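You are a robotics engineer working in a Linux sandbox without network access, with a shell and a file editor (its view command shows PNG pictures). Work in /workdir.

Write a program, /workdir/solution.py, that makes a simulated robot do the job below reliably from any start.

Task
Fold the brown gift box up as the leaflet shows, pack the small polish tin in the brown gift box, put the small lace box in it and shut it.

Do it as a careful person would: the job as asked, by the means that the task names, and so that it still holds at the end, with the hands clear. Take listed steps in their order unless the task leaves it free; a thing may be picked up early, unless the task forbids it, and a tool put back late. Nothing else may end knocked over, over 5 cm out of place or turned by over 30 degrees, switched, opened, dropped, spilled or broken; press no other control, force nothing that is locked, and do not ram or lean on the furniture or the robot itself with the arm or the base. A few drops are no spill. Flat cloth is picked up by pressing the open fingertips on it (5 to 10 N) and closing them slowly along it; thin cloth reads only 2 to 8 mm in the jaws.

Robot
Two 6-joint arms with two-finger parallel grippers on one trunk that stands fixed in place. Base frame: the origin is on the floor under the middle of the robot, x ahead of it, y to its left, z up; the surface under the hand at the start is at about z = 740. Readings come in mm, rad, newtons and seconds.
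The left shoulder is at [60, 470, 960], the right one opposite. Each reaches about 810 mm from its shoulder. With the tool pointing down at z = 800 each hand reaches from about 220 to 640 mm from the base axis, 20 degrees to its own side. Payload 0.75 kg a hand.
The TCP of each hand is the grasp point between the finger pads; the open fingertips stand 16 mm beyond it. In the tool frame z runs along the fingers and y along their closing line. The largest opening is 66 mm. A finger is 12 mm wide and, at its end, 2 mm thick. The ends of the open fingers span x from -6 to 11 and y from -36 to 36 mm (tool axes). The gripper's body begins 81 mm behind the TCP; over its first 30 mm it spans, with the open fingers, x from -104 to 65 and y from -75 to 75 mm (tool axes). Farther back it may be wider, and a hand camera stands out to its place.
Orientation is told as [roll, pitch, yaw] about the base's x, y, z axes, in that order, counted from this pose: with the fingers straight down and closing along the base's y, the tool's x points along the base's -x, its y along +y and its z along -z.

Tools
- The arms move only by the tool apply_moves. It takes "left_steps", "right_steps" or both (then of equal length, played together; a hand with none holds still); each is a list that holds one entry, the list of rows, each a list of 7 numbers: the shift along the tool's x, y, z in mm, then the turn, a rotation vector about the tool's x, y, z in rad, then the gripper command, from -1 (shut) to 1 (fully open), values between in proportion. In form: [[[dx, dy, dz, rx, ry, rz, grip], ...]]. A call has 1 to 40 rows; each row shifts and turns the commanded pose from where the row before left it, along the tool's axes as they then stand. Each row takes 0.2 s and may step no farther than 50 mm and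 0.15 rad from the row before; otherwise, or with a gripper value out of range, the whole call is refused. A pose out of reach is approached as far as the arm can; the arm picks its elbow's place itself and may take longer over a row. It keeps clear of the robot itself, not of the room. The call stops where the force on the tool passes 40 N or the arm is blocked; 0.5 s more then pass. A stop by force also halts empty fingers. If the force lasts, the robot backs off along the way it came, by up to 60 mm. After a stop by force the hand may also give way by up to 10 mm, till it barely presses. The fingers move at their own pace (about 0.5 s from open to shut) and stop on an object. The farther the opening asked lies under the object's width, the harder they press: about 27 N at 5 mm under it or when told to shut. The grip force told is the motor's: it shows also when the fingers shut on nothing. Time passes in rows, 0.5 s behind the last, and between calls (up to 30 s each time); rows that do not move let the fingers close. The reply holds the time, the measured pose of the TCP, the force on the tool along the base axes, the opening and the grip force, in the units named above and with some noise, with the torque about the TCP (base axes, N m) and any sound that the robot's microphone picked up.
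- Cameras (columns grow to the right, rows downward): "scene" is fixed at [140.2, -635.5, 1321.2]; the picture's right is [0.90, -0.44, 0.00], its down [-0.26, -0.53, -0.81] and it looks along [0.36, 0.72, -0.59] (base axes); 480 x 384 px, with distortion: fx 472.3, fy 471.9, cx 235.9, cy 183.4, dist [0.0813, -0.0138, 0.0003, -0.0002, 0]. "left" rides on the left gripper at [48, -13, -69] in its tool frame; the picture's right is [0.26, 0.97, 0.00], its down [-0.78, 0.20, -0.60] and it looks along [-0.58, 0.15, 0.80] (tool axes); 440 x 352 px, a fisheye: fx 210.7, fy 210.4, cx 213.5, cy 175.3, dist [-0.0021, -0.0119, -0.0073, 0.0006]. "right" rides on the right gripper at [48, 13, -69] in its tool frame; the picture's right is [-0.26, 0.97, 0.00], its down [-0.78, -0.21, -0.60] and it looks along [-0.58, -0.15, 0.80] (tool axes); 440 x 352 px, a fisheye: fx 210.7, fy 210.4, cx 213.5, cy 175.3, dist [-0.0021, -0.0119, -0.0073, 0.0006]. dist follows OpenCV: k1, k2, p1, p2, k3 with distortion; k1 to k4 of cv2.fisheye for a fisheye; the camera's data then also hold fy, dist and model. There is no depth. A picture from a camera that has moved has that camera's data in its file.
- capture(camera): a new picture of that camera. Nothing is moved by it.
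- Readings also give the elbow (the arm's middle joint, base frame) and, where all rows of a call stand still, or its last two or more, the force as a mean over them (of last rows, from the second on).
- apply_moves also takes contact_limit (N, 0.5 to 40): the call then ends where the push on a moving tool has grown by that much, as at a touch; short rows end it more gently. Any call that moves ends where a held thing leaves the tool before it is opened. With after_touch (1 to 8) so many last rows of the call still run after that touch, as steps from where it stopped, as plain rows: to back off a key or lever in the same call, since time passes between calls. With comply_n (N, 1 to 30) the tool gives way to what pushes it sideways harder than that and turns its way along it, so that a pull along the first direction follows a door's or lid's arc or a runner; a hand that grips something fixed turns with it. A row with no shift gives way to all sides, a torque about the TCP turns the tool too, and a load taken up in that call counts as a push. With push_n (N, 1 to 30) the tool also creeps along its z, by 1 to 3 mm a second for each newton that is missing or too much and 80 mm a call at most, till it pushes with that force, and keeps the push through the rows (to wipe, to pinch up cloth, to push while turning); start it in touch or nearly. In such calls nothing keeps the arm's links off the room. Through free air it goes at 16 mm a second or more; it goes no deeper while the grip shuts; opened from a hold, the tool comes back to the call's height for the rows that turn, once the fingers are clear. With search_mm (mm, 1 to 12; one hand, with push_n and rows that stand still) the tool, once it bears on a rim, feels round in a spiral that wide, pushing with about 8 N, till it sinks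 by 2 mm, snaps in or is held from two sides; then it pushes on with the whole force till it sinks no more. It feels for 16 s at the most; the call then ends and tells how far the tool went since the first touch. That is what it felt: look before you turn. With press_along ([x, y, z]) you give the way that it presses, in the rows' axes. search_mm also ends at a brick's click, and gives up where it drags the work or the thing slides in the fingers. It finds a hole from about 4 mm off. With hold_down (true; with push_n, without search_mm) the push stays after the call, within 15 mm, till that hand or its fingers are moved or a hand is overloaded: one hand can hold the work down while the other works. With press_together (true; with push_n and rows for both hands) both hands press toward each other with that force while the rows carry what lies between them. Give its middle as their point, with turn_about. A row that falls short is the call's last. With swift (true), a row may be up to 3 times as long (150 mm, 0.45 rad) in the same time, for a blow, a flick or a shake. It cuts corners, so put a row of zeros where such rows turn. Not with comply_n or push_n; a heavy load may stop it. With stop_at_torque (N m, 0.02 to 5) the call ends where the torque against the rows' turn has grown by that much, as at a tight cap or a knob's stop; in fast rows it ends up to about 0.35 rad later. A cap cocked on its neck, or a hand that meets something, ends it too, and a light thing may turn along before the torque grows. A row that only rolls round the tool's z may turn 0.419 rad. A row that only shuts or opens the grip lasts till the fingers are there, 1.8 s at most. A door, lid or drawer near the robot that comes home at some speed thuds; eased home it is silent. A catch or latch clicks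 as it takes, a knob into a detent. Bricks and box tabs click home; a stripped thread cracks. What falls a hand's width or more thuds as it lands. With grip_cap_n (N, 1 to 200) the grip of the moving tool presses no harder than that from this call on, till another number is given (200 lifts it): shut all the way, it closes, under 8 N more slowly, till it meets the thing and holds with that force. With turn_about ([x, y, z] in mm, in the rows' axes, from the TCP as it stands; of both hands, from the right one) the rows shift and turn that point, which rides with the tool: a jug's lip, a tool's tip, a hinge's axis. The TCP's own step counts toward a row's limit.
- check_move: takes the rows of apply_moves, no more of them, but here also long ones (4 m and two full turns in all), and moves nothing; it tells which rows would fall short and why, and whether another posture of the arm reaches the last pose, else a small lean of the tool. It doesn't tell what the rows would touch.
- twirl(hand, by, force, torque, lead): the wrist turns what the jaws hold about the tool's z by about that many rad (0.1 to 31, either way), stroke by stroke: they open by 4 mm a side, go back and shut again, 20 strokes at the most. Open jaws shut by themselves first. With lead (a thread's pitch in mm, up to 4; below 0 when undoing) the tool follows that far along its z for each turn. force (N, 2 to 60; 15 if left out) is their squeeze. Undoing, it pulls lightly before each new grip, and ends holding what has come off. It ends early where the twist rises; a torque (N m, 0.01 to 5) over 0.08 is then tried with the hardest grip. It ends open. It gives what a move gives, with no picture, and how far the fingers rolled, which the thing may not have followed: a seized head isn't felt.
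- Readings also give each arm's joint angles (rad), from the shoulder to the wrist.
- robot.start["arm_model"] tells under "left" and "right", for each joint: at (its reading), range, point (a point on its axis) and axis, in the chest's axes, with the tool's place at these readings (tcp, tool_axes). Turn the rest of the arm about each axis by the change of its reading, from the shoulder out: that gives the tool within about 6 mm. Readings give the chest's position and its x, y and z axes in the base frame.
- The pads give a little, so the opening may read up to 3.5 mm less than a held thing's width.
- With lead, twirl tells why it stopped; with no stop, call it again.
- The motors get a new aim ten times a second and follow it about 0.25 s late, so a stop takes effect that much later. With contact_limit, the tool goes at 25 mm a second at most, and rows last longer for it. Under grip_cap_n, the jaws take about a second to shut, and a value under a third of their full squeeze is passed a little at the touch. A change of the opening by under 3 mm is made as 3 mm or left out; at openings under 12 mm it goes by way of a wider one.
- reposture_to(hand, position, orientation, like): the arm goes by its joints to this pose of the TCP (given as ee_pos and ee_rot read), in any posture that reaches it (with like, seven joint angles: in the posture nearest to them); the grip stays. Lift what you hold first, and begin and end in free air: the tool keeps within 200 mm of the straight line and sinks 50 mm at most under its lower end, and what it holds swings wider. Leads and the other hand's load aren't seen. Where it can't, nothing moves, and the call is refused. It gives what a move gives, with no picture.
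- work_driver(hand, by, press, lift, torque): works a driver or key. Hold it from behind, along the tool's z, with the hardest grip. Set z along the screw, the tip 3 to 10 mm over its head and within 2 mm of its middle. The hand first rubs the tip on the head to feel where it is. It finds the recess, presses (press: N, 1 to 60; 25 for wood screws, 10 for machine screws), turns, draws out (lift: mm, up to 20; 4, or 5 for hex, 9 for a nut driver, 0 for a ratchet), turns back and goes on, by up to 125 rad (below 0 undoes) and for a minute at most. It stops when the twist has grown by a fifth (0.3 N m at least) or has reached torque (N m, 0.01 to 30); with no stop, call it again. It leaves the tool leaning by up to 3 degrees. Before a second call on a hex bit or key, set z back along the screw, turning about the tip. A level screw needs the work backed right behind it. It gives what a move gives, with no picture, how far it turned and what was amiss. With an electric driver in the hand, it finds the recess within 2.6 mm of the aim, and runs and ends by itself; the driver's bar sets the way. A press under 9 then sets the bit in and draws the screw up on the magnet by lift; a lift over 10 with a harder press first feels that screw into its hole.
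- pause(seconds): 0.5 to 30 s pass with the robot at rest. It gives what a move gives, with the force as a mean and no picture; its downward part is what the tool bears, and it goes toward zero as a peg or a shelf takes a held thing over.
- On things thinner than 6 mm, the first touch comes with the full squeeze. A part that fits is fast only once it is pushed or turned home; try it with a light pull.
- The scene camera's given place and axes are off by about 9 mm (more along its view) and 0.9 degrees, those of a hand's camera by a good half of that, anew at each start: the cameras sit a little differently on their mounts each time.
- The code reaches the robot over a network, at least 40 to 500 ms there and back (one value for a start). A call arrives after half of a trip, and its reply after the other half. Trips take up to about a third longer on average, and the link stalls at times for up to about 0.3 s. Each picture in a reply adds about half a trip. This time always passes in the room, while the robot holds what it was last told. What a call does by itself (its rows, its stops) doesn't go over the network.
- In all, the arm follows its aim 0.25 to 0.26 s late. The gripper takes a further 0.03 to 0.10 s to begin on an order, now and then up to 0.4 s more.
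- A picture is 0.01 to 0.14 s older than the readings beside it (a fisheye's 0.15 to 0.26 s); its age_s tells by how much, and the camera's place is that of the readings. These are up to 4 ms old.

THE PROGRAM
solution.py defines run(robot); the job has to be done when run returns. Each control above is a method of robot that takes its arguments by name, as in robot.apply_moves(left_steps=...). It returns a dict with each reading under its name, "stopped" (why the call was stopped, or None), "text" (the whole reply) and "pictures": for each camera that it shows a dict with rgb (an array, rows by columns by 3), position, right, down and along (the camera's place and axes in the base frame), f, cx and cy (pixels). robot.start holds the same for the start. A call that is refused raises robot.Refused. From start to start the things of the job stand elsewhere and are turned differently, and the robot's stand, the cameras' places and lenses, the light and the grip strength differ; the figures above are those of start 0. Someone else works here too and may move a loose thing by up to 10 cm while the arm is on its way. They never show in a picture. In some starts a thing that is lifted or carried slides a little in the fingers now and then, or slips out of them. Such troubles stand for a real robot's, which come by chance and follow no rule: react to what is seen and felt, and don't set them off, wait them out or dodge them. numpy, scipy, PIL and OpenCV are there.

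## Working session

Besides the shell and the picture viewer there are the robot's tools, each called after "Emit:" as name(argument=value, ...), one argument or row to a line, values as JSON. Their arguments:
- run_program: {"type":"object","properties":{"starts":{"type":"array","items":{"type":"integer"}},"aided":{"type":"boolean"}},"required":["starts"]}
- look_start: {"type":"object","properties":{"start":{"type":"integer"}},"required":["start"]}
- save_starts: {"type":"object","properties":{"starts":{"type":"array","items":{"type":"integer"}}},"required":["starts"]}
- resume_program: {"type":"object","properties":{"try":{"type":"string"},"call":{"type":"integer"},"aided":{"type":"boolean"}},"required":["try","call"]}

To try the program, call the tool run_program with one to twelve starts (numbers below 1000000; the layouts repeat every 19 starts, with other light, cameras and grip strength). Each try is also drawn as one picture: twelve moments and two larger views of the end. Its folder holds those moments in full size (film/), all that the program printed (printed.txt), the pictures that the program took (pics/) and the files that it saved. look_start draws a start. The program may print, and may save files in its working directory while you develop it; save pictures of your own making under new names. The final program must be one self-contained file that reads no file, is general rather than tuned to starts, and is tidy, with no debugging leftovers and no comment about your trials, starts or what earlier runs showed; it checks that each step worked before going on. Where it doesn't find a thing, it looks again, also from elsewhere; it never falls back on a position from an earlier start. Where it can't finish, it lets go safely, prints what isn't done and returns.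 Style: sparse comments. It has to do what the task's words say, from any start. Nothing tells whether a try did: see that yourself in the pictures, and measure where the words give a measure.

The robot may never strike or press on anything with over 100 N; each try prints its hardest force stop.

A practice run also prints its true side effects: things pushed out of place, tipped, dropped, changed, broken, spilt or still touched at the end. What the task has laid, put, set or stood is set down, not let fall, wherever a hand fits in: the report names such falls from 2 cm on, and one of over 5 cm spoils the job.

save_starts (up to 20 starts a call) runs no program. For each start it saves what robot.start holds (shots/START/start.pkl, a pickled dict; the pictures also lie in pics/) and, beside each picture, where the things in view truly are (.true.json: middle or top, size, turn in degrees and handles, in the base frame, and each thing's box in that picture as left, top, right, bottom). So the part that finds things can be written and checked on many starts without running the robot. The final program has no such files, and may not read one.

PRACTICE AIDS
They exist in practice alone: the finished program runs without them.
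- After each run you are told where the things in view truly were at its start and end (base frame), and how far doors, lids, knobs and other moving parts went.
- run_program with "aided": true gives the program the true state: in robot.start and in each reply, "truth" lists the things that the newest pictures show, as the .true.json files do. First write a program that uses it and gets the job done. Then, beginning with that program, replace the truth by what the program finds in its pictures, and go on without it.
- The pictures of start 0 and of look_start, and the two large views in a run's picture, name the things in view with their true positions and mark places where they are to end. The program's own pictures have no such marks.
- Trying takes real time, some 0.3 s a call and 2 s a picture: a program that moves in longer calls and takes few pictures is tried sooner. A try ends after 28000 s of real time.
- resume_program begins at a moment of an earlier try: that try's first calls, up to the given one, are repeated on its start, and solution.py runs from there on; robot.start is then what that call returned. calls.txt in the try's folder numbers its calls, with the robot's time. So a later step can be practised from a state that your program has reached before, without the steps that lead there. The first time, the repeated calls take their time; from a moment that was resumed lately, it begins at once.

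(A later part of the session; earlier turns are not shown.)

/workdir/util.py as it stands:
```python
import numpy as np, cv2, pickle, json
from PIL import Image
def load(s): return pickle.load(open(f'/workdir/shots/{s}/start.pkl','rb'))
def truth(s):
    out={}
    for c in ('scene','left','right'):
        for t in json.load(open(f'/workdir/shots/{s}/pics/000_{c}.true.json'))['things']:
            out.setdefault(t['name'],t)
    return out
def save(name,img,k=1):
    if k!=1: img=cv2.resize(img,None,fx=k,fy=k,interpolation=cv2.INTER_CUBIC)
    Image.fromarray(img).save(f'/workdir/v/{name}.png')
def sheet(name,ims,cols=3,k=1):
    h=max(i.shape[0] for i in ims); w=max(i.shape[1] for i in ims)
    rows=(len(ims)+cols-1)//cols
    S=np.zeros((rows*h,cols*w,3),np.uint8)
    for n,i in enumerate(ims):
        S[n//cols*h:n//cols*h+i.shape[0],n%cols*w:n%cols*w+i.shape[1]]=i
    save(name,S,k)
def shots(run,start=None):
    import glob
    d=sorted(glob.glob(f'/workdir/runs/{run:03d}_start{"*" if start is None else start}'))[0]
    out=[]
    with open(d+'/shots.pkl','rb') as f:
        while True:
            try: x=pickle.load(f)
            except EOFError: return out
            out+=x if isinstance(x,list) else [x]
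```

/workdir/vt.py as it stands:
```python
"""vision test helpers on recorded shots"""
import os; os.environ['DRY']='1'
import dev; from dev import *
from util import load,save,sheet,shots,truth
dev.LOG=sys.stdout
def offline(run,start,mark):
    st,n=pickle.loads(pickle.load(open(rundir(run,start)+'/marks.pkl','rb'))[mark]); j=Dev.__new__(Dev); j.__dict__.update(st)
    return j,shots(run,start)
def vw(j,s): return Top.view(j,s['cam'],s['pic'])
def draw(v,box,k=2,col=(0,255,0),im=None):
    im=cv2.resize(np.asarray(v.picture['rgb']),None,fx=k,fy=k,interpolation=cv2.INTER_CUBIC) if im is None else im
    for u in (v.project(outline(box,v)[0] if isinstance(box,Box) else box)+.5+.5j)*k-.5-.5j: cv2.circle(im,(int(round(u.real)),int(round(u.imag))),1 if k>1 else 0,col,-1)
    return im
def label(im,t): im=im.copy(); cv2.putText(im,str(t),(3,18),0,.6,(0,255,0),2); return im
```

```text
truly, parts that move: brown gift box inner wall turns from 90 (shut) to 0 (open) degrees: 0 at the start, 0 to 108.6 on the way, 91 at the end; brown gift box wall top turns from 90 (shut) to 0 (open) degrees: -0 at the start, -0 to 96.6 on the way, 88.1 at the end; brown gift box left front ear turns from 90 (shut) to 0 (open) degrees: -0 at the start, -64.5 to 154.7 on the way, 89.6 at the end; brown gift box front wall turns from 90 (shut) to 0 (open) degrees: -0 at the start, -0 to 90.6 on the way, 89.4 at the end; brown gift box right side turns from 90 (shut) to 0 (open) degrees: 0 at the start, 0 to 159.3 on the way, 90.2 at the end; brown gift box right back ear turns from 90 (shut) to 0 (open) degrees: 0 at the start, -73.8 to 154.1 on the way, 89.4 at the end; brown gift box back wall turns from 90 (shut) to 0 (open) degrees: -0 at the start, -1.7 to 90.6 on the way, 87.6 at the end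; brown gift box right front ear turns from 90 (shut) to 0 (open) degrees: -0 at the start, -73.8 to 154.6 on the way, 89.6 at the end

start 14: the program ran to its end; ended at 1216 s after 429 calls; force stops 1, the hardest at 40 N; side effects: none; picture: runs/059_start14/film.png
truly, at the start (base frame, mm): brown gift box middle [400.0, 22.0, 741.0], turned 156.0 degrees; small polish tin middle [379.0, 288.0, 749.0], turned -45.0 degrees; brown gift box inside top [400.0, 20.0, 743.0], turned 156.0 degrees; small lace box middle [524.0, 310.0, 749.0], turned -80.0 degrees; brown gift box right back ear middle [263.0, -15.0, 741.0], turned to 0.0 degrees (shut 90.0, open 0.0); brown gift box right side middle [299.0, 67.0, 741.0], turned to -0.0 degrees (shut 90.0, open 0.0); brown gift box back wall middle [363.0, -61.0, 741.0], turned to -0.0 degrees (shut 90.0, open 0.0); brown gift box right lid wing middle [236.0, -101.0, 741.0], turned to 0.0 degrees (shut 90.0, open 0.0); shoe cream jar middle [378.0, 455.0, 766.0], turned -85.0 degrees; brown gift box lid middle [328.0, -139.0, 741.0], turned to -0.0 degrees (shut 90.0, open 0.0); shoe cream jar middle [463.0, 455.0, 766.0], turned -100.0 degrees; brown gift box right front ear middle [337.0, 151.0, 741.0], turned to -0.0 degrees (shut 90.0, open 0.0); brown gift box front wall middle [437.0, 104.0, 741.0], turned to -0.0 degrees (shut 90.0, open 0.0); shoe cream jar middle [548.0, 455.0, 766.0], turned -70.0 degrees; brown gift box lid flap middle [295.0, -213.0, 741.0], turned to 0.0 degrees (shut 90.0, open 0.0); brown gift box left back ear middle [464.0, -106.0, 741.0], turned to 0.0 degrees (shut 90.0, open 0.0)
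truly, at the end (base frame, mm): brown gift box right lid wing middle [357.0, 109.0, 769.0], turned to 97.6 degrees (shut 90.0, open 0.0); brown gift box right side middle [353.0, 116.0, 766.0], turned to 89.8 degrees (shut 90.0, open 0.0); brown gift box wall top middle [458.0, 137.0, 790.0], turned to 88.6 degrees (shut 90.0, open 0.0); brown gift box lid middle [428.0, 73.0, 787.0], turned to 94.6 degrees (shut 90.0, open 0.0); brown gift box back wall middle [403.0, 18.0, 766.0], turned to 87.6 degrees (shut 90.0, open 0.0); brown gift box inner wall middle [456.0, 134.0, 766.0], turned to 90.6 degrees (shut 90.0, open 0.0); brown gift box lid flap middle [454.0, 130.0, 765.0], turned to 85.1 degrees (shut 90.0, open 0.0); brown gift box front wall middle [459.0, 140.0, 766.0], turned to 89.4 degrees (shut 90.0, open 0.0); brown gift box left side middle [510.0, 43.0, 766.0], turned to 89.7 degrees (shut 90.0, open 0.0); shoe cream jar middle [378.0, 455.0, 766.0], turned -85.0 degrees; shoe cream jar middle [463.0, 455.0, 766.0], turned -100.0 degrees; shoe cream jar middle [548.0, 455.0, 766.0], turned -70.0 degrees; foot rest middle [403.0, 540.0, 753.0], turned 0.0 degrees; leaflet middle [731.0, 1.0, 873.0], turned -89.0 degrees
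truly, parts that move: brown gift box right back ear turns from 90 (shut) to 0 (open) degrees: 0 at the start, -74.5 to 156 on the way, 89.4 at the end; brown gift box right side turns from 90 (shut) to 0 (open) degrees: -0 at the start, -0 to 159.5 on the way, 89.8 at the end; brown gift box back wall turns from 90 (shut) to 0 (open) degrees: -0 at the start, -1.7 to 91.4 on the way, 87.6 at the end; brown gift box right lid wing turns from 90 (shut) to 0 (open) degrees: 0 at the start, 0 to 163.5 on the way, 97.6 at the end; brown gift box lid turns from 90 (shut) to 0 (open) degrees: -0 at the start, -0 to 94.6 on the way, 94.6 at the end; brown gift box right front ear turns from 90 (shut) to 0 (open) degrees: -0 at the start, -74.6 to 155 on the way, 89.6 at the end; brown gift box front wall turns from 90 (shut) to 0 (open) degrees: -0 at the start, -0 to 90.6 on the way, 89.4 at the end; brown gift box lid flap turns from 90 (shut) to 0 (open) degrees: 0 at the start, 0 to 127.9 on the way, 85.1 at the end
raise_back: stopped in row 2 (right hand): the force on the tool passed its limit at 40 N (the readings are from after the stop); the commanded pose is now the measured one

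start 15: the program ran to its end; ended at 1660 s after 549 calls; force stops 1, the hardest at 40 N; side effects: none; picture: runs/059_start15/film.png
truly, at the start (base frame, mm): brown gift box middle [468.0, 44.0, 741.0], turned 164.0 degrees; small polish tin middle [379.0, 289.0, 749.0], turned -85.0 degrees; brown gift box inside top [468.0, 43.0, 743.0], turned 164.0 degrees; small lace box middle [497.0, 310.0, 749.0], turned -95.0 degrees; brown gift box right back ear middle [337.0, -11.0, 741.0], turned to 0.0 degrees (shut 90.0, open 0.0); brown gift box right side middle [362.0, 76.0, 741.0], turned to 0.0 degrees (shut 90.0, open 0.0); brown gift box right lid wing middle [322.0, -99.0, 741.0], turned to 0.0 degrees (shut 90.0, open 0.0); shoe cream jar middle [378.0, 455.0, 766.0], turned -85.0 degrees; shoe cream jar middle [463.0, 455.0, 766.0], turned -100.0 degrees; brown gift box back wall middle [443.0, -43.0, 741.0], turned to -0.0 degrees (shut 90.0, open 0.0); brown gift box lid middle [418.0, -125.0, 741.0], turned to -0.0 degrees (shut 90.0, open 0.0); brown gift box right front ear middle [388.0, 164.0, 741.0], turned to -0.0 degrees (shut 90.0, open 0.0); shoe cream jar middle [548.0, 455.0, 766.0], turned -70.0 degrees; foot rest middle [403.0, 540.0, 753.0], turned 0.0 degrees; brown gift box lid flap middle [396.0, -202.0, 741.0], turned to 0.0 degrees (shut 90.0, open 0.0); thumb nut middle [528.0, 540.0, 747.0], turned 0.0 degrees
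truly, at the end (base frame, mm): brown gift box middle [400.0, 74.0, 741.0], turned 146.0 degrees; brown gift box right lid wing middle [329.0, 116.0, 770.0], turned to 90.0 degrees (shut 90.0, open 0.0); brown gift box right side middle [328.0, 122.0, 766.0], turned to 90.5 degrees (shut 90.0, open 0.0); brown gift box back wall middle [363.0, 18.0, 766.0], turned to 87.5 degrees (shut 90.0, open 0.0); brown gift box wall top middle [435.0, 127.0, 789.0], turned to 92.8 degrees (shut 90.0, open 0.0); brown gift box lid middle [396.0, 69.0, 788.0], turned to 94.3 degrees (shut 90.0, open 0.0); brown gift box inner wall middle [433.0, 124.0, 766.0], turned to 86.4 degrees (shut 90.0, open 0.0); brown gift box front wall middle [437.0, 130.0, 766.0], turned to 89.4 degrees (shut 90.0, open 0.0); brown gift box left side middle [472.0, 26.0, 766.0], turned to 89.5 degrees (shut 90.0, open 0.0); shoe cream jar middle [378.0, 455.0, 766.0], turned -85.0 degrees; shoe cream jar middle [463.0, 455.0, 766.0], turned -100.0 degrees; shoe cream jar middle [548.0, 455.0, 766.0], turned -70.0 degrees; foot rest middle [403.0, 540.0, 753.0], turned 0.0 degrees
truly, parts that move: brown gift box right back ear turns from 90 (shut) to 0 (open) degrees: 0 at the start, -71.5 to 155.3 on the way, 89.5 at the end; brown gift box right side turns from 90 (shut) to 0 (open) degrees: 0 at the start, 0 to 158.6 on the way, 90.5 at the end; brown gift box right lid wing turns from 90 (shut) to 0 (open) degrees: 0 at the start, 0 to 152.9 on the way, 90 at the end; brown gift box back wall turns from 90 (shut) to 0 (open) degrees: -0 at the start, -1.8 to 91.2 on the way, 87.5 at the end; brown gift box lid turns from 90 (shut) to 0 (open) degrees: -0 at the start, -0 to 94.3 on the way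, 94.3 at the end; brown gift box right front ear turns from 90 (shut) to 0 (open) degrees: -0 at the start, -71.5 to 155.8 on the way, 89.6 at the end; brown gift box lid flap turns from 90 (shut) to 0 (open) degrees: 0 at the start, 0 to 109.7 on the way, 85.4 at the end; brown gift box front wall turns from 90 (shut) to 0 (open) degrees: -0 at the start, -0.8 to 90.6 on the way, 89.4 at the end
roll: the double wall is not between the fingers
roll: the arm fell short
raise_back: stopped in row 2 (right hand): the force on the tool passed its limit at 40 N (the readings are from after the stop); the commanded pose is now the measured one
pack: the tin is not in the jaws

start 17: the program ran to its end; ended at 1486 s after 468 calls; force stops 1, the hardest at 46 N; side effects: none; picture: runs/059_start17/film.png
truly, at the start (base frame, mm): brown gift box middle [373.0, 41.0, 741.0], turned 172.0 degrees; small polish tin middle [352.0, 292.0, 749.0], turned -102.0 degrees; brown gift box inside top [372.0, 39.0, 743.0], turned 172.0 degrees; small lace box middle [564.0, 259.0, 749.0], turned -104.0 degrees; shoe cream jar middle [378.0, 455.0, 766.0], turned -85.0 degrees; shoe cream jar middle [463.0, 455.0, 766.0], turned -100.0 degrees; brown gift box inner wall middle [393.0, 184.0, 741.0], turned to -0.0 degrees (shut 90.0, open 0.0); brown gift box wall top middle [389.0, 158.0, 741.0], turned to -0.0 degrees (shut 90.0, open 0.0); brown gift box right back ear middle [251.0, -33.0, 741.0], turned to 0.0 degrees (shut 90.0, open 0.0); brown gift box back wall middle [360.0, -49.0, 741.0], turned to -0.0 degrees (shut 90.0, open 0.0); shoe cream jar middle [548.0, 455.0, 766.0], turned -70.0 degrees; brown gift box front wall middle [385.0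, 131.0, 741.0], turned to -0.0 degrees (shut 90.0, open 0.0); brown gift box right side middle [263.0, 56.0, 741.0], turned to -0.0 degrees (shut 90.0, open 0.0); brown gift box right lid wing middle [249.0, -123.0, 741.0], turned to 0.0 degrees (shut 90.0, open 0.0); brown gift box right front ear middle [276.0, 148.0, 741.0], turned to -0.0 degrees (shut 90.0, open 0.0); brown gift box lid middle [348.0, -134.0, 741.0], turned to -0.0 degrees (shut 90.0, open 0.0)
truly, at the end (base frame, mm): brown gift box middle [412.0, 65.0, 741.0], turned 143.0 degrees; brown gift box right lid wing middle [346.0, 108.0, 770.0], turned to 98.6 degrees (shut 90.0, open 0.0); brown gift box right side middle [343.0, 116.0, 766.0], turned to 90.7 degrees (shut 90.0, open 0.0); brown gift box back wall middle [372.0, 11.0, 766.0], turned to 87.5 degrees (shut 90.0, open 0.0); brown gift box lid middle [408.0, 59.0, 787.0], turned to 94.4 degrees (shut 90.0, open 0.0); brown gift box wall top middle [450.0, 116.0, 790.0], turned to 88.3 degrees (shut 90.0, open 0.0); brown gift box inner wall middle [448.0, 113.0, 766.0], turned to 90.9 degrees (shut 90.0, open 0.0); brown gift box left side middle [482.0, 13.0, 766.0], turned to 90.3 degrees (shut 90.0, open 0.0); shoe cream jar middle [378.0, 455.0, 766.0], turned -85.0 degrees; shoe cream jar middle [463.0, 455.0, 766.0], turned -100.0 degrees; shoe cream jar middle [548.0, 455.0, 766.0], turned -70.0 degrees; foot rest middle [403.0, 540.0, 753.0], turned 0.0 degrees
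truly, parts that move: brown gift box inner wall turns from 90 (shut) to 0 (open) degrees: -0 at the start, -0 to 109.8 on the way, 90.9 at the end; brown gift box wall top turns from 90 (shut) to 0 (open) degrees: -0 at the start, -0 to 96.7 on the way, 88.3 at the end; brown gift box right back ear turns from 90 (shut) to 0 (open) degrees: 0 at the start, -71.7 to 155.6 on the way, 89.5 at the end; brown gift box back wall turns from 90 (shut) to 0 (open) degrees: -0 at the start, -1.7 to 90.6 on the way, 87.5 at the end; brown gift box front wall turns from 90 (shut) to 0 (open) degrees: -0 at the start, -0 to 90.6 on the way, 89.4 at the end; brown gift box right side turns from 90 (shut) to 0 (open) degrees: -0 at the start, -0 to 158.6 on the way, 90.7 at the end; brown gift box right lid wing turns from 90 (shut) to 0 (open) degrees: 0 at the start, 0 to 165.3 on the way, 98.6 at the end; brown gift box right front ear turns from 90 (shut) to 0 (open) degrees: -0 at the start, -71.7 to 156.2 on the way, 89.6 at the end
raise_back: stopped in row 4 (right hand): the force on the tool passed its limit at 46 N (the readings are from after the stop); the commanded pose is now the measured one

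start 18: the program ran to its end; ended at 1184 s after 362 calls; force stops 0; side effects: none; picture: runs/059_start18/film.png
truly, at the start (base frame, mm): brown gift box middle [473.0, 57.0, 741.0], turned -172.0 degrees; small polish tin middle [339.0, 291.0, 749.0], turned -99.0 degrees; brown gift box inside top [473.0, 56.0, 743.0], turned -172.0 degrees; small lace box middle [448.0, 306.0, 749.0], turned -81.0 degrees; shoe cream jar middle [463.0, 455.0, 766.0], turned -100.0 degrees; shoe cream jar middle [378.0, 455.0, 766.0], turned -85.0 degrees; shoe cream jar middle [548.0, 455.0, 766.0], turned -70.0 degrees; brown gift box right side middle [363.0, 43.0, 741.0], turned to 0.0 degrees (shut 90.0, open 0.0); brown gift box right back ear middle [375.0, -47.0, 741.0], turned to 0.0 degrees (shut 90.0, open 0.0); brown gift box right front ear middle [351.0, 134.0, 741.0], turned to -0.0 degrees (shut 90.0, open 0.0); brown gift box inner wall middle [453.0, 201.0, 741.0], turned to -0.0 degrees (shut 90.0, open 0.0); foot rest middle [403.0, 540.0, 753.0], turned 0.0 degrees; brown gift box right lid wing middle [397.0, -134.0, 741.0], turned to 0.0 degrees (shut 90.0, open 0.0); brown gift box wall top middle [457.0, 174.0, 741.0], turned to -0.0 degrees (shut 90.0, open 0.0); thumb nut middle [528.0, 540.0, 747.0], turned 0.0 degrees; brown gift box back wall middle [485.0, -33.0, 741.0], turned to -0.0 degrees (shut 90.0, open 0.0)
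truly, at the end (base frame, mm): brown gift box middle [410.0, 22.0, 742.0], turned -163.0 degrees; small polish tin middle [339.0, 291.0, 749.0], turned -99.0 degrees; brown gift box inside top [410.0, 20.0, 743.0], turned -163.0 degrees; small lace box middle [448.0, 306.0, 749.0], turned -81.0 degrees; brown gift box inner wall middle [387.0, 97.0, 799.0], turned to 70.0 degrees (shut 90.0, open 0.0); brown gift box right lid wing middle [366.0, -176.0, 761.0], turned to 0.0 degrees (shut 90.0, open 0.0); brown gift box right front ear middle [338.0, 62.0, 765.0], turned to 97.4 degrees (shut 90.0, open 0.0); brown gift box front wall middle [386.0, 100.0, 761.0], turned to 51.9 degrees (shut 90.0, open 0.0); brown gift box right back ear middle [372.0, -55.0, 765.0], turned to 91.9 degrees (shut 90.0, open 0.0); brown gift box right side middle [328.0, -3.0, 766.0], turned to 92.0 degrees (shut 90.0, open 0.0); brown gift box left front ear middle [447.0, 98.0, 766.0], turned to 92.3 degrees (shut 90.0, open 0.0); brown gift box lid middle [461.0, -144.0, 760.0], turned to 17.6 degrees (shut 90.0, open 0.0); brown gift box lid flap middle [483.0, -216.0, 789.0], turned to 14.7 degrees (shut 90.0, open 0.0); brown gift box back wall middle [436.0, -65.0, 741.0], turned to -0.0 degrees (shut 90.0, open 0.0); brown gift box left side middle [493.0, 47.0, 766.0], turned to 88.2 degrees (shut 90.0, open 0.0); brown gift box left back ear middle [486.0, -21.0, 766.0], turned to 91.1 degrees (shut 90.0, open 0.0)
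truly, parts that move: brown gift box right side turns from 90 (shut) to 0 (open) degrees: 0 at the start, 0 to 158.2 on the way, 92 at the end; brown gift box right back ear turns from 90 (shut) to 0 (open) degrees: 0 at the start, -70.1 to 154.4 on the way, 91.9 at the end; brown gift box right front ear turns from 90 (shut) to 0 (open) degrees: -0 at the start, -70.1 to 155.4 on the way, 97.4 at the end; brown gift box inner wall turns from 90 (shut) to 0 (open) degrees: -0 at the start, -0 to 118 on the way, 70 at the end; brown gift box right lid wing turns from 90 (shut) to 0 (open) degrees: 0 at the start, 0 to 0.1 on the way, 0 at the end; brown gift box wall top turns from 90 (shut) to 0 (open) degrees: -0 at the start, -0 to 96.5 on the way, 23.7 at the end; brown gift box back wall turns from 90 (shut) to 0 (open) degrees: -0 at the start, -1.7 to 0.5 on the way, -0 at the end; brown gift box front wall turns from 90 (shut) to 0 (open) degrees: -0 at the start, -0 to 90.6 on the way, 51.9 at the end
roll: the double wall is not between the fingers
roll: the double wall is not between the fingers
roll: the double wall is not between the fingers
```

```bash
cd /workdir; for k in 4 6 7 18 15; do echo "=== $k"; sed -n '/== rolling/,/== folding the right lid/p' runs/059_start$k/log.txt | grep -av "^==" | sed 's/ [0-9]* [-0-9.]*\.0 | #/ #/; s/fit \([24]\) ()/fit\1/' | cut -c1-170 | head -32; done
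```

```text
=== 4
233 rolling the inner wall over left 2.8 Le[-3  1  3] | 
241 over Le[2 2 3] | fw=91 wt=66 iw=13 rlw=-2
242 down Le[ 2  9 12] | wt=95 iw=36 rs=90 rfe=90 ls=90 lfe=90
243 pinched 16.8 Le[-2  6 13] Re[-1  5 -1] | x=424 y=10 iw=61
248 level 14.9 Le[-3  4 14] Re[-1  6 -1] | iw=65
248 TROUBLE the double wall is not between the fingers Le[-3  4 14] Re[-1  6 -1] | 
257 fit2 0.75 #45 d(-1 -2 0.6) wt:62/56 iw:30/36 rfe:94/90 lfe:95/89 | fw=51 wt=56 iw=36 rlw=0
263 fit4 0.76 #47 d(-1 -1 0.5) rfe:94/90 lfe:93/89 | 
263 rolling the inner wall over left 3.4 | 
271 over | fw=54 wt=62
272 down Le[-2 10 25] | fw=90 wt=36 iw=83 rfe=93 lfe=101
273 pinched 9.4 Le[-8  6 25] Re[-1  6 -1] | x=428 y=5 yaw=191 wt=69 iw=104 lfe=91
274 level 8.6 Le[-8  5 25] Re[-1  6 -1] | wt=65 iw=112
283 seated Le[-6  6 24] Re[4 3 1] | wt=70 iw=108
290 fit2 0.84 #49 d(0 -2 0.3) wt:82/70 iw:95/107 rfe:95/90 | 
=== 6
242 rolling the inner wall over left 2.9 Le[-2  0  4] | 
250 over Le[-1  3  4] | fw=91 wt=65 iw=13 rlw=-2
251 down Le[ 0  7 11] | fw=88 wt=97 iw=38 rs=91 rfe=90 ls=90 lfe=90
252 pinched 17.4 Le[-4  5 11] Re[ 1  5 -1] | x=425 fw=90 iw=60 rfe=92
257 level 13.9 Le[-4  2 11] Re[ 0  5 -2] | wt=82 iw=85 rfe=90
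257 TROUBLE the double wall is not between the fingers Le[-4  2 11] Re[ 0  5 -2] | 
266 fit2 0.76 #59 d(-5 -1 0.0) wt:21/56 iw:68/47 | fw=51 wt=56 iw=47 rlw=0
272 fit4 0.80 #61 d(-5 -0 -0.3)  | 
272 shift right [420.  20. 197.] 0.0 | 
281 fit2 0.81 #63 d(-5 -1 -0.2)  | x=423 y=22 yaw=197 rs=89
281 rolling the inner wall over left 5.9 | 
289 over Re[ 4  2 -1] | 
290 down Le[-3  6 16] Re[ 4  2 -2] | fw=80 wt=3 iw=118 rs=92 rfe=94 ls=92 lfe=100
291 pinched 41.8 Le[-3  7 16] Re[ 4  2 -1] | 
296 level 40.6 Le[-3  4 11] Re[ 4  3 -2] | fw=76 rfe=91 lfe=93
296 TROUBLE the double wall is not between the fingers Le[-3  4 11] Re[ 4  3 -2] | 
305 fit2 0.81 #65 d(-5 -0 -0.1)  | fw=51 wt=20 iw=71 ls=88 lfe=91
311 fit4 0.78 #67 d(-5 -0 -0.2) wt:27/20 iw:65/71 | 
311 rolling the inner wall over left 5.2 Le[ 2 -3 -1] | 
319 over Re[ 3  1 -1] | 
320 down Le[-1  2  6] Re[ 3  1 -1] | fw=76 wt=8 iw=89
321 pinched 39.4 Le[-1  3  6] Re[ 3  1 -1] | 
326 level 39.1 Le[-1 -1  4] Re[ 4  2 -1] | fw=70 wt=10
326 TROUBLE the double wall is not between the fingers Le[-1 -1  4] Re[ 4  2 -1] | 
335 fit2 0.82 #69 d(-4 -1 -0.3)  | fw=51 wt=20 iw=71
341 fit4 0.79 #71 d(-5 -0 -0.4) wt:31/20 iw:64/71 | 
341 rolling the inner wall over left 5.9 Le[ 2 -4 -1] | 
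347 over | lf=-1
348 down Le[0 3 6] | fw=76 wt=6 iw=88
349 pinched 38.9 Le[0 4 7] | 
354 level 38.9 Re[ 3  2 -2] | fw=69 wt=10
354 TROUBLE the double wall is not between the fingers Re[ 3  2 -2] | 
=== 7
282 rolling the inner wall over left 2.8 Le[-2 -3 -1] Re[-4  1  3] | 
291 over Le[-12  -5   5] Re[ 2 11 -1] | y=-3 yaw=178 fw=91 wt=9 iw=4 lf=14 rfe=109 lfe=109
292 down Le[-16   9  45] Re[ 1 12 -1] | fw=84 wt=18 iw=12 rfe=93 lfe=93
293 pinched 0.0 Le[-17  13  44] Re[ 2 10 -1] | fw=72 wt=25 iw=16
294 level 0.0 Le[-17  11  43] Re[ 2 10 -1] | iw=14
294 TROUBLE the double wall is not between the fingers Le[-17  11  43] Re[ 2 10 -1] | 
302 fit2 0.19 #54 d(132 -67 36.5) z:-0/11 rock:-0/50 roll:-0/47 fw:92/45 wt:91/10 iw:87/4 lid:16/23 | x=304 y=114 yaw=162 z=11 rock=50 roll=47 fw=45 wt=10 iw=4 lid=23 rs=
302 fit 2 (120, 36) 0.26 #54 d(110 -2 50.4) z:-0/11 rock:-0/50 roll:-0/47 fw:93/45 wt:90/10 iw:90/4 lid:17/23 | 
308 fit4 0.18 #56 d(121 17 31.2) z:-0/40 rock:-0/36 roll:-0/49 fw:96/53 wt:91/13 iw:90/6 bw:-2/2 lid:16/24 | y=79 yaw=181 z=40 rock=36 roll=49 fw=53 wt=13 iw=6
308 fit 4 (160, 60) 0.26 #56 d(285 101 -17.8) z:-0/40 rock:-0/36 roll:-0/49 fw:94/53 wt:87/13 iw:87/6 bw:-2/2 lid:15/24 rs:85/92 ls:113/87 lbe:98/88 llw:-31/1 | rlw=-5
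Traceback (most recent call last):
  File "/tmp/all.py", line 1703, in <lambda>
    yield lambda: self.step('rolling the inner wall over', lambda box: box['front wall'] > 80 and box['wall top'] + box['inner wall'] > 165,
                  ~~~~~~~~~^^^^^^^^^^^^^^^^^^^^^^^^^^^^^^^^^^^^^^^^^^^^^^^^^^^^^^^^^^^^^^^^^^^^^^^^^^^^^^^^^^^^^^^^^^^^^^^^^^^^^^^^^^^^^^^^^
  File "/tmp/all.py", line 1675, in step
    self.act(action, hand, plan, after)
    ~~~~~~~~^^^^^^^^^^^^^^^^^^^^^^^^^^^
  File "/tmp/all.py", line 1661, in act
    self.look({k: (-70 if 'ear' in k else 0, 130) for k in after if k in CREASES}, others)
    ~~~~~~~~~^^^^^^^^^^^^^^^^^^^^^^^^^^^^^^^^^^^^^^^^^^^^^^^^^^^^^^^^^^^^^^^^^^^^^^^^^^^^^
  File "/tmp/all.py", line 1031, in look
    raise Trouble('the box is not to be made out')
dev.Trouble: the box is not to be made out
=== 18
226 rolling the inner wall over left 2.8 Le[-2 -1  4] | 
233 over | fw=91 wt=70 iw=13 rlw=-2
234 down Le[-1  4  7] | fw=88 wt=96 iw=47 rs=90 rfe=90 ls=90 lfe=90
235 pinched 18.6 Le[-2  4  9] | iw=61
240 level 13.4 Le[-3  1  9] | wt=79 iw=90
240 TROUBLE the double wall is not between the fingers Le[-3  1  9] | 
249 fit2 0.76 #44 d(9 -5 -0.2) wt:60/56 iw:43/48 lfe:93/89 | fw=51 wt=56 iw=48 rlw=0
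255 fit4 0.75 #46 d(9 -5 -0.3) wt:62/56 iw:42/48 rfe:93/89 | 
255 shift right [420.  20. 197.] 0.0 Le[ 2 -1  4] | 
264 fit2 0.78 #48 d(9 -5 -0.1) wt:62/56 iw:42/48 rfe:94/89 | y=23
264 rolling the inner wall over left 5.9 Le[2 1 3] | 
272 over | rlw=-2
273 down Le[-2  9 23] | fw=88 wt=41 iw=80 rs=92 rfe=96 lfe=94
274 pinched 8.3 Le[-7  5 22] Re[-1  8 -2] | x=416 y=17 fw=90 wt=66 iw=114 rfe=90 lfe=90
275 level 8.3 Le[-7  5 23] Re[-1  8 -2] | wt=61 iw=118
282 seated Le[-6  5 21] | wt=71 iw=106 rlw=0
289 fit2 0.71 #50 d(9 -5 -0.2) rfe:94/90 | y=12 fw=52 wt=37 iw=70
295 fit4 0.74 #52 d(9 -5 -0.2) wt:29/37 iw:79/70 rfe:94/90 | 
295 shift right [420.  20. 197.] 0.0 | 
304 fit2 0.75 #54 d(9 -6 -0.1) wt:28/37 iw:81/70 rfe:94/90 | x=411 y=24 rs=90
304 rolling the inner wall over left 5.9 | 
310 over | rlw=-3
311 down | fw=71 wt=14 iw=92 rs=92 rfe=100 lfe=92
312 pinched 39.7 Le[0 0 4] | 
317 level 39.7 Le[ 0 -3  3] Re[ 1  3 -2] | fw=66 wt=15
317 TROUBLE the double wall is not between the fingers Le[ 0 -3  3] Re[ 1  3 -2] | 
326 fit2 0.75 #56 d(9 -5 -0.2) wt:20/25 iw:75/70 rfe:94/99 | fw=52 wt=25 iw=70 rlw=0 lbe=89
332 fit4 0.74 #58 d(9 -5 -0.2) rfe:93/99 | 
332 rolling the inner wall over left 5.9 | 
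340 over | rlw=-2 lbe=91
341 down | fw=70 wt=16 iw=88
342 pinched 39.0 | wt=14
=== 15
273 rolling the inner wall over left 2.7 Re[ 2 -1  2] | 
282 over Le[-4 -5  1] Re[ 6  4 -2] | x=402 y=-40 yaw=177 fw=69 wt=4 iw=4 lf=1
283 down Le[-10  -2   7] Re[ 4  7 -1] | x=398 y=-42 yaw=168 fw=74
284 pinched 0.0 Le[-6  2  8] Re[ 4  7 -1] | fw=69
285 level 0.0 Re[ 4  7 -1] | fw=65
285 TROUBLE the double wall is not between the fingers Re[ 4  7 -1] | 
294 fit2 0.17 #66 d(36 30 31.6) fw:76/48 wt:53/1 iw:24/1 lf:1/11 | fw=48 lf=11 lfe=95
294 fit 2 (120, 36) 0.69 #66 d(1 -5 -0.1) iw:-6/1 lf:1/11 | 
300 fit4 0.71 #68 d(2 -5 -0.2) iw:-5/1 lf:1/11 | lfe=91
300 shift right [420.  20. 197.] 0.0 Le[ 1 -4  1] | 
309 fit2 0.75 #70 d(3 -4 0.1) iw:-5/1 lf:2/11 | x=412 y=26 yaw=197 rs=90
309 rolling the inner wall over left 2.9 Le[-1 -4  2] | 
316 over Le[2 2 5] | fw=90 wt=66 iw=13 lf=2 rlw=-3
317 down Le[1 7 9] | wt=97 iw=44 rfe=90 ls=91 lfe=90
318 pinched 18.4 Le[ 0  5 10] | iw=62
322 level 9.0 Le[ 0  1 10] Re[ 0  3 -2] | wt=70 iw=109
331 seated Re[ 3  4 -5] | wt=94 iw=85 rlw=0 heard: click, click
332 TROUBLE the arm fell short | rlw=-3 right hand out of reach, approached as far as the arm can: row 10 (row 10: the arm would meet the other arm; short by 9.0 mm and 0
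342 fit2 0.78 #72 d(2 -4 -0.2) iw:91/85 lf:2/11 rfe:94/90 lfe:95/90 | lf=11 rlw=0
```

```bash
cd /workdir && for k in 9 10 12 14 17; do echo "=== $k"; sed -n '/== rolling/,/== folding the right lid/p' runs/059_start$k/log.txt | grep -av "^==" | sed 's/ [0-9]* [-0-9.]*\.0 | #/ #/; s/fit \([24]\) ()/fit\1/' | cut -c1-150 | head -8; done; for k in 7 15; do sed -n '/== folding the front wall/,/== rolling/p' runs/059_start$k/log.txt | cut -c1-170; done;  grep -a -B3 -A3 "TROUBLE out of" runs/059_start7/log.txt | head -24 | cut -c1-170
```

```text
=== 9
246 rolling the inner wall over left 2.7 | 
254 over Le[0 3 3] Re[ 4  1 -1] | fw=90 wt=68 iw=13 lbe=89
255 down Le[0 7 9] Re[ 3  1 -1] | wt=97 iw=42 rs=90 rfe=90
256 pinched 19.4 Le[-3  5  9] Re[ 2  3 -1] | x=419 iw=61
261 level 9.9 Le[-3  0  9] Re[ 2  4 -1] | wt=70 iw=106
270 seated Re[ 2  4 -3] | y=9 wt=90 iw=89 heard: click, click
277 fit2 0.76 #61 d(1 -1 -0.3) wt:103/90 iw:86/89 lfe:93/90 | lbe=86
=== 10
211 rolling the inner wall over left 2.8 Le[2 1 4] | 
217 over Le[1 3 3] | fw=90 wt=66 iw=13 rlw=-4
218 down Le[1 7 8] | wt=97 iw=42 rs=90 rfe=90 ls=90
219 pinched 18.0 Le[-2  4  9] Re[ 1  3 -2] | wt=94 iw=64
223 level 8.6 Le[-2  1  9] Re[ 0  4 -2] | wt=80 iw=100 heard: click, click
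232 seated Le[-2  5  7] Re[ 3  4 -4] | y=7 wt=90 iw=89 rlw=0
239 fit2 0.84 #41 d(-3 0 0.5) wt:96/90 iw:84/89 rfe:93/90 rlw:-3/0 lfe:94/90 | 
=== 12
214 rolling the inner wall over left 4.7 Le[3 0 4] | 
221 over | fw=90 wt=70 iw=13 rlw=-2
222 down Le[ 2  6 10] | fw=88 wt=97 iw=42 rfe=90 lfe=90
223 pinched 19.0 Le[-1  4 10] | x=421 y=4 fw=90 iw=61
228 level 10.8 Le[-1  1 10] | wt=69 iw=105
237 seated Le[2 3 3] Re[ 2  3 -1] | y=-1 wt=89 iw=90 rlw=0 heard: click, click
244 fit2 0.80 #41 d(2 2 0.8) wt:103/89 iw:85/90 lfe:95/90 | 
=== 14
215 rolling the inner wall over left 2.7 Re[ 1  4 -4] | 
223 over Re[ 4  1 -1] | fw=90 wt=71 iw=13
224 down Le[-2  3  7] Re[ 4  1 -1] | fw=88 wt=97 iw=49 rs=90 rfe=90 ls=90 lfe=90
225 pinched 19.0 Le[-3  3  9] Re[ 3  3 -1] | wt=94 iw=65
229 level 8.5 Le[-4 -2  9] Re[ 3  3 -1] | wt=80 iw=100 heard: click, click
238 seated Re[ 3  5 -3] | y=8 wt=90 iw=90
245 fit2 0.79 #43 d(5 2 0.2) wt:101/90 | 
=== 17
233 rolling the inner wall over left 2.9 Le[-4 -2  3] | 
241 over | fw=88 wt=71 iw=13
242 down Le[-1  5  9] | wt=97 iw=45 rs=91 rfe=90 ls=90 lfe=90
243 pinched 18.2 Le[-2  3 10] | iw=63
247 level 10.3 Le[-3  0 10] | wt=69 iw=106
256 seated Le[-2  3  6] Re[ 6  5 -2] | y=8 wt=89 iw=90 heard: click, click
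263 fit2 0.82 #45 d(3 -2 0.1) wt:96/90 iw:84/90 lfe:96/90 | 
== folding the front wall call 258 t=0 cpu=76
258 folding the front wall left 1.3 Le[-2 -3 -3] | 
262 fit 1 () 0.73 1156 263.0 | #50 d(2 -1 -0.2)  | rock=11 lid=12
271 held | y=16 rock=0 fw=22 wt=8 iw=7 lid=16
274 top Re[ 2  2 -2] | fw=82
282 fit 2 () 0.72 2929 605.0 | #52 d(2 -2 0.1)  | fw=43 wt=1 iw=1
== rolling the inner wall over call 282 t=0 cpu=82
== folding the front wall call 249 t=0 cpu=94
249 folding the front wall left 1.3 Le[-2 -2 -2] Re[4 0 3] | 
253 fit 1 () 0.71 1220 244.0 | #62 d(1 -4 0.1) lf:1/11 | rock=10 lid=12 lfe=95
262 held Re[ 7  1 -2] | y=18 rock=0 fw=20 wt=8 iw=7 lid=16 lf=1 lfe=92
265 top Re[ 7  1 -2] | fw=83
273 fit 2 () 0.74 2876 589.0 | #64 d(3 -5 -0.1) wt:5/1 lf:1/11 lfe:95/92 | fw=44 wt=1 iw=1 lf=11
== rolling the inner wall over call 273 t=0 cpu=100
74 fit 2 () 0.93 1571 669.0 | #23 d(3 -2 -0.2)  | lid=19 lf=1
== folding the left side call 74 t=0 cpu=45
74 shift right [425. -35. 141.] 5.6 | 
77 TROUBLE out of the right arm's reach | x=432 y=39 lid=26 lf=20
87 fit 2 () 0.89 1503 624.0 | #25 d(3 -2 -0.2)  | lid=19 lf=12
87 shift right [425.  -5. 141.] 5.0 | 
90 TROUBLE out of the right arm's reach | y=37 lid=27 lf=18
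100 fit 2 () 0.92 1602 688.0 | #27 d(3 -2 -0.1)  | x=430 y=44 lid=19 lf=13
100 shift right [445. -35. 141.] 2.9 | 
103 TROUBLE out of the right arm's reach | x=432 z=3 bw=1 lid=24
113 fit 2 () 0.92 1505 639.0 | #29 d(3 -2 -0.2)  | x=430 y=50 z=1 lid=19
113 shift right [445.  -5. 141.] 2.7 | 
116 TROUBLE out of the right arm's reach | z=5 lid=24
126 fit 2 () 0.91 1522 658.0 | #31 d(3 -2 -0.2)  | y=56 z=1 lid=19
126 shift right [425. -20. 147.] 2.4 | 
136 fit 2 () 0.90 1548 684.0 | #33 d(3 -2 -0.3)  | x=423 y=-20 yaw=148
```

```bash
cd /workdir && cat > t1.py <<'E'
from vt import *
S=shots(59,7)
ims=[label(np.asarray(S[i]['pic']['rgb']),f"#{i} {S[i]['cam']}") for i in (53,54)]
ims.append(np.asarray(__import__('PIL.Image').Image.open(sorted(glob.glob('runs/059_start7/film/*'))[-1]).convert('RGB')))
sheet('a',ims,3)
E
python3 t1.py; for k in 14 15 17; do grep -a -A7 "== raising the back" runs/059_start$k/log.txt | cut -c1-200; done; sed -n '/^3[0-9][0-9] /p' runs/059_start14/calls.txt | sed -n '18,36p' | tr '\n' ';'
```

```text
== raising the back wall call 333 t=1005 cpu=100
333 raising the back wall right 1.9 Le[ 4  1 -1] Re[1 4 0] | 
350 TROUBLE stopped in row 2 (right hand): the force on the tool passed its limit at 40 N (the readings are from after the | x=411 y=63 bw=89 rbe=96 lfe=90 lbe=94
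358 fit 2 () 0.82 2486 596.0 | #57 d(5 5 -0.1) wt:102/89 iw:86/91 rfe:94/90 | x=428 y=74 yaw=155 bw=42 lid=22 lf=61 rbe=93 lfe=95 lbe=91
== tin call 358 t=0 cpu=105
358 tin left 1.7 Re[ 3  0 -3] | 
360 spot tin [381.9 291.  740. ] 0.93 Le[ 2 -3  0] Re[ 3  1 -5] | #58 true [379. 288. 749.] yaw -45.0
365 gripped 52.8 Re[ 3  1 -6] | 
== raising the back wall call 440 t=0 cpu=165
440 raising the back wall right 2.5 | 
455 TROUBLE stopped in row 2 (right hand): the force on the tool passed its limit at 40 N (the readings are from after the | x=400 y=76 bw=91 rbe=108 lbe=108
463 fit 2 () 0.77 2090 477.0 | #86 d(3 -3 -0.2) wt:97/93 iw:90/86 rfe:97/90 lbe:87/91 | bw=37 lid=33 rbe=93 lfe=97 lbe=91
== tin call 463 t=0 cpu=170
463 tin left 1.5 Re[ 0  1 -6] | 
465 spot tin [383.3 284.4 740. ] 0.83 Re[ 0  2 -8] | #87 true [379. 289. 749.] yaw -85.0
468 gripped 0.0 Le[ 3  1 -2] Re[ 0  2 -9] | 
== raising the back wall call 345 t=0 cpu=95
345 raising the back wall right 2.3 Re[-3  1 -5] | 
353 TROUBLE stopped in row 4 (right hand): the force on the tool passed its limit at 46 N (the readings are from after the | lfe=90
361 fit 2 () 0.78 3801 793.0 | #57 d(3 -1 -0.0) wt:95/88 iw:83/91 rfe:95/90 | lfe=96
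367 fit 4 () 0.78 7821 1779.0 | #59 d(3 -1 0.1) wt:95/88 iw:83/91 rfe:95/90 | 
367 raising the back wall right 2.0 Re[-3  3 -3] | 
383 top Re[ 1  3 -4] | bw=85 lid=22 lfe=90
390 fit 2 () 0.82 2302 624.0 | #61 d(3 -1 -0.1) wt:95/88 iw:83/91 rfe:95/90 | bw=44 lfe=96
317 951.5 s apply_moves;318 952.6 s apply_moves;319 953.4 s apply_moves;320 968.0 s pause;321 971.3 s apply_moves;322 974.1 s apply_moves;323 977.4 s apply_moves;324 981.6 s apply_moves;325 986.4 s apply_moves;326 986.4 s capture;327 986.5 s capture;328 992.4 s apply_moves;329 992.5 s capture;330 996.9 s apply_moves;331 1000.8 s apply_moves;332 1000.9 s capture;333 1005.1 s apply_moves;334 1016.0 s apply_moves;335 1017.9 s apply_moves;
```

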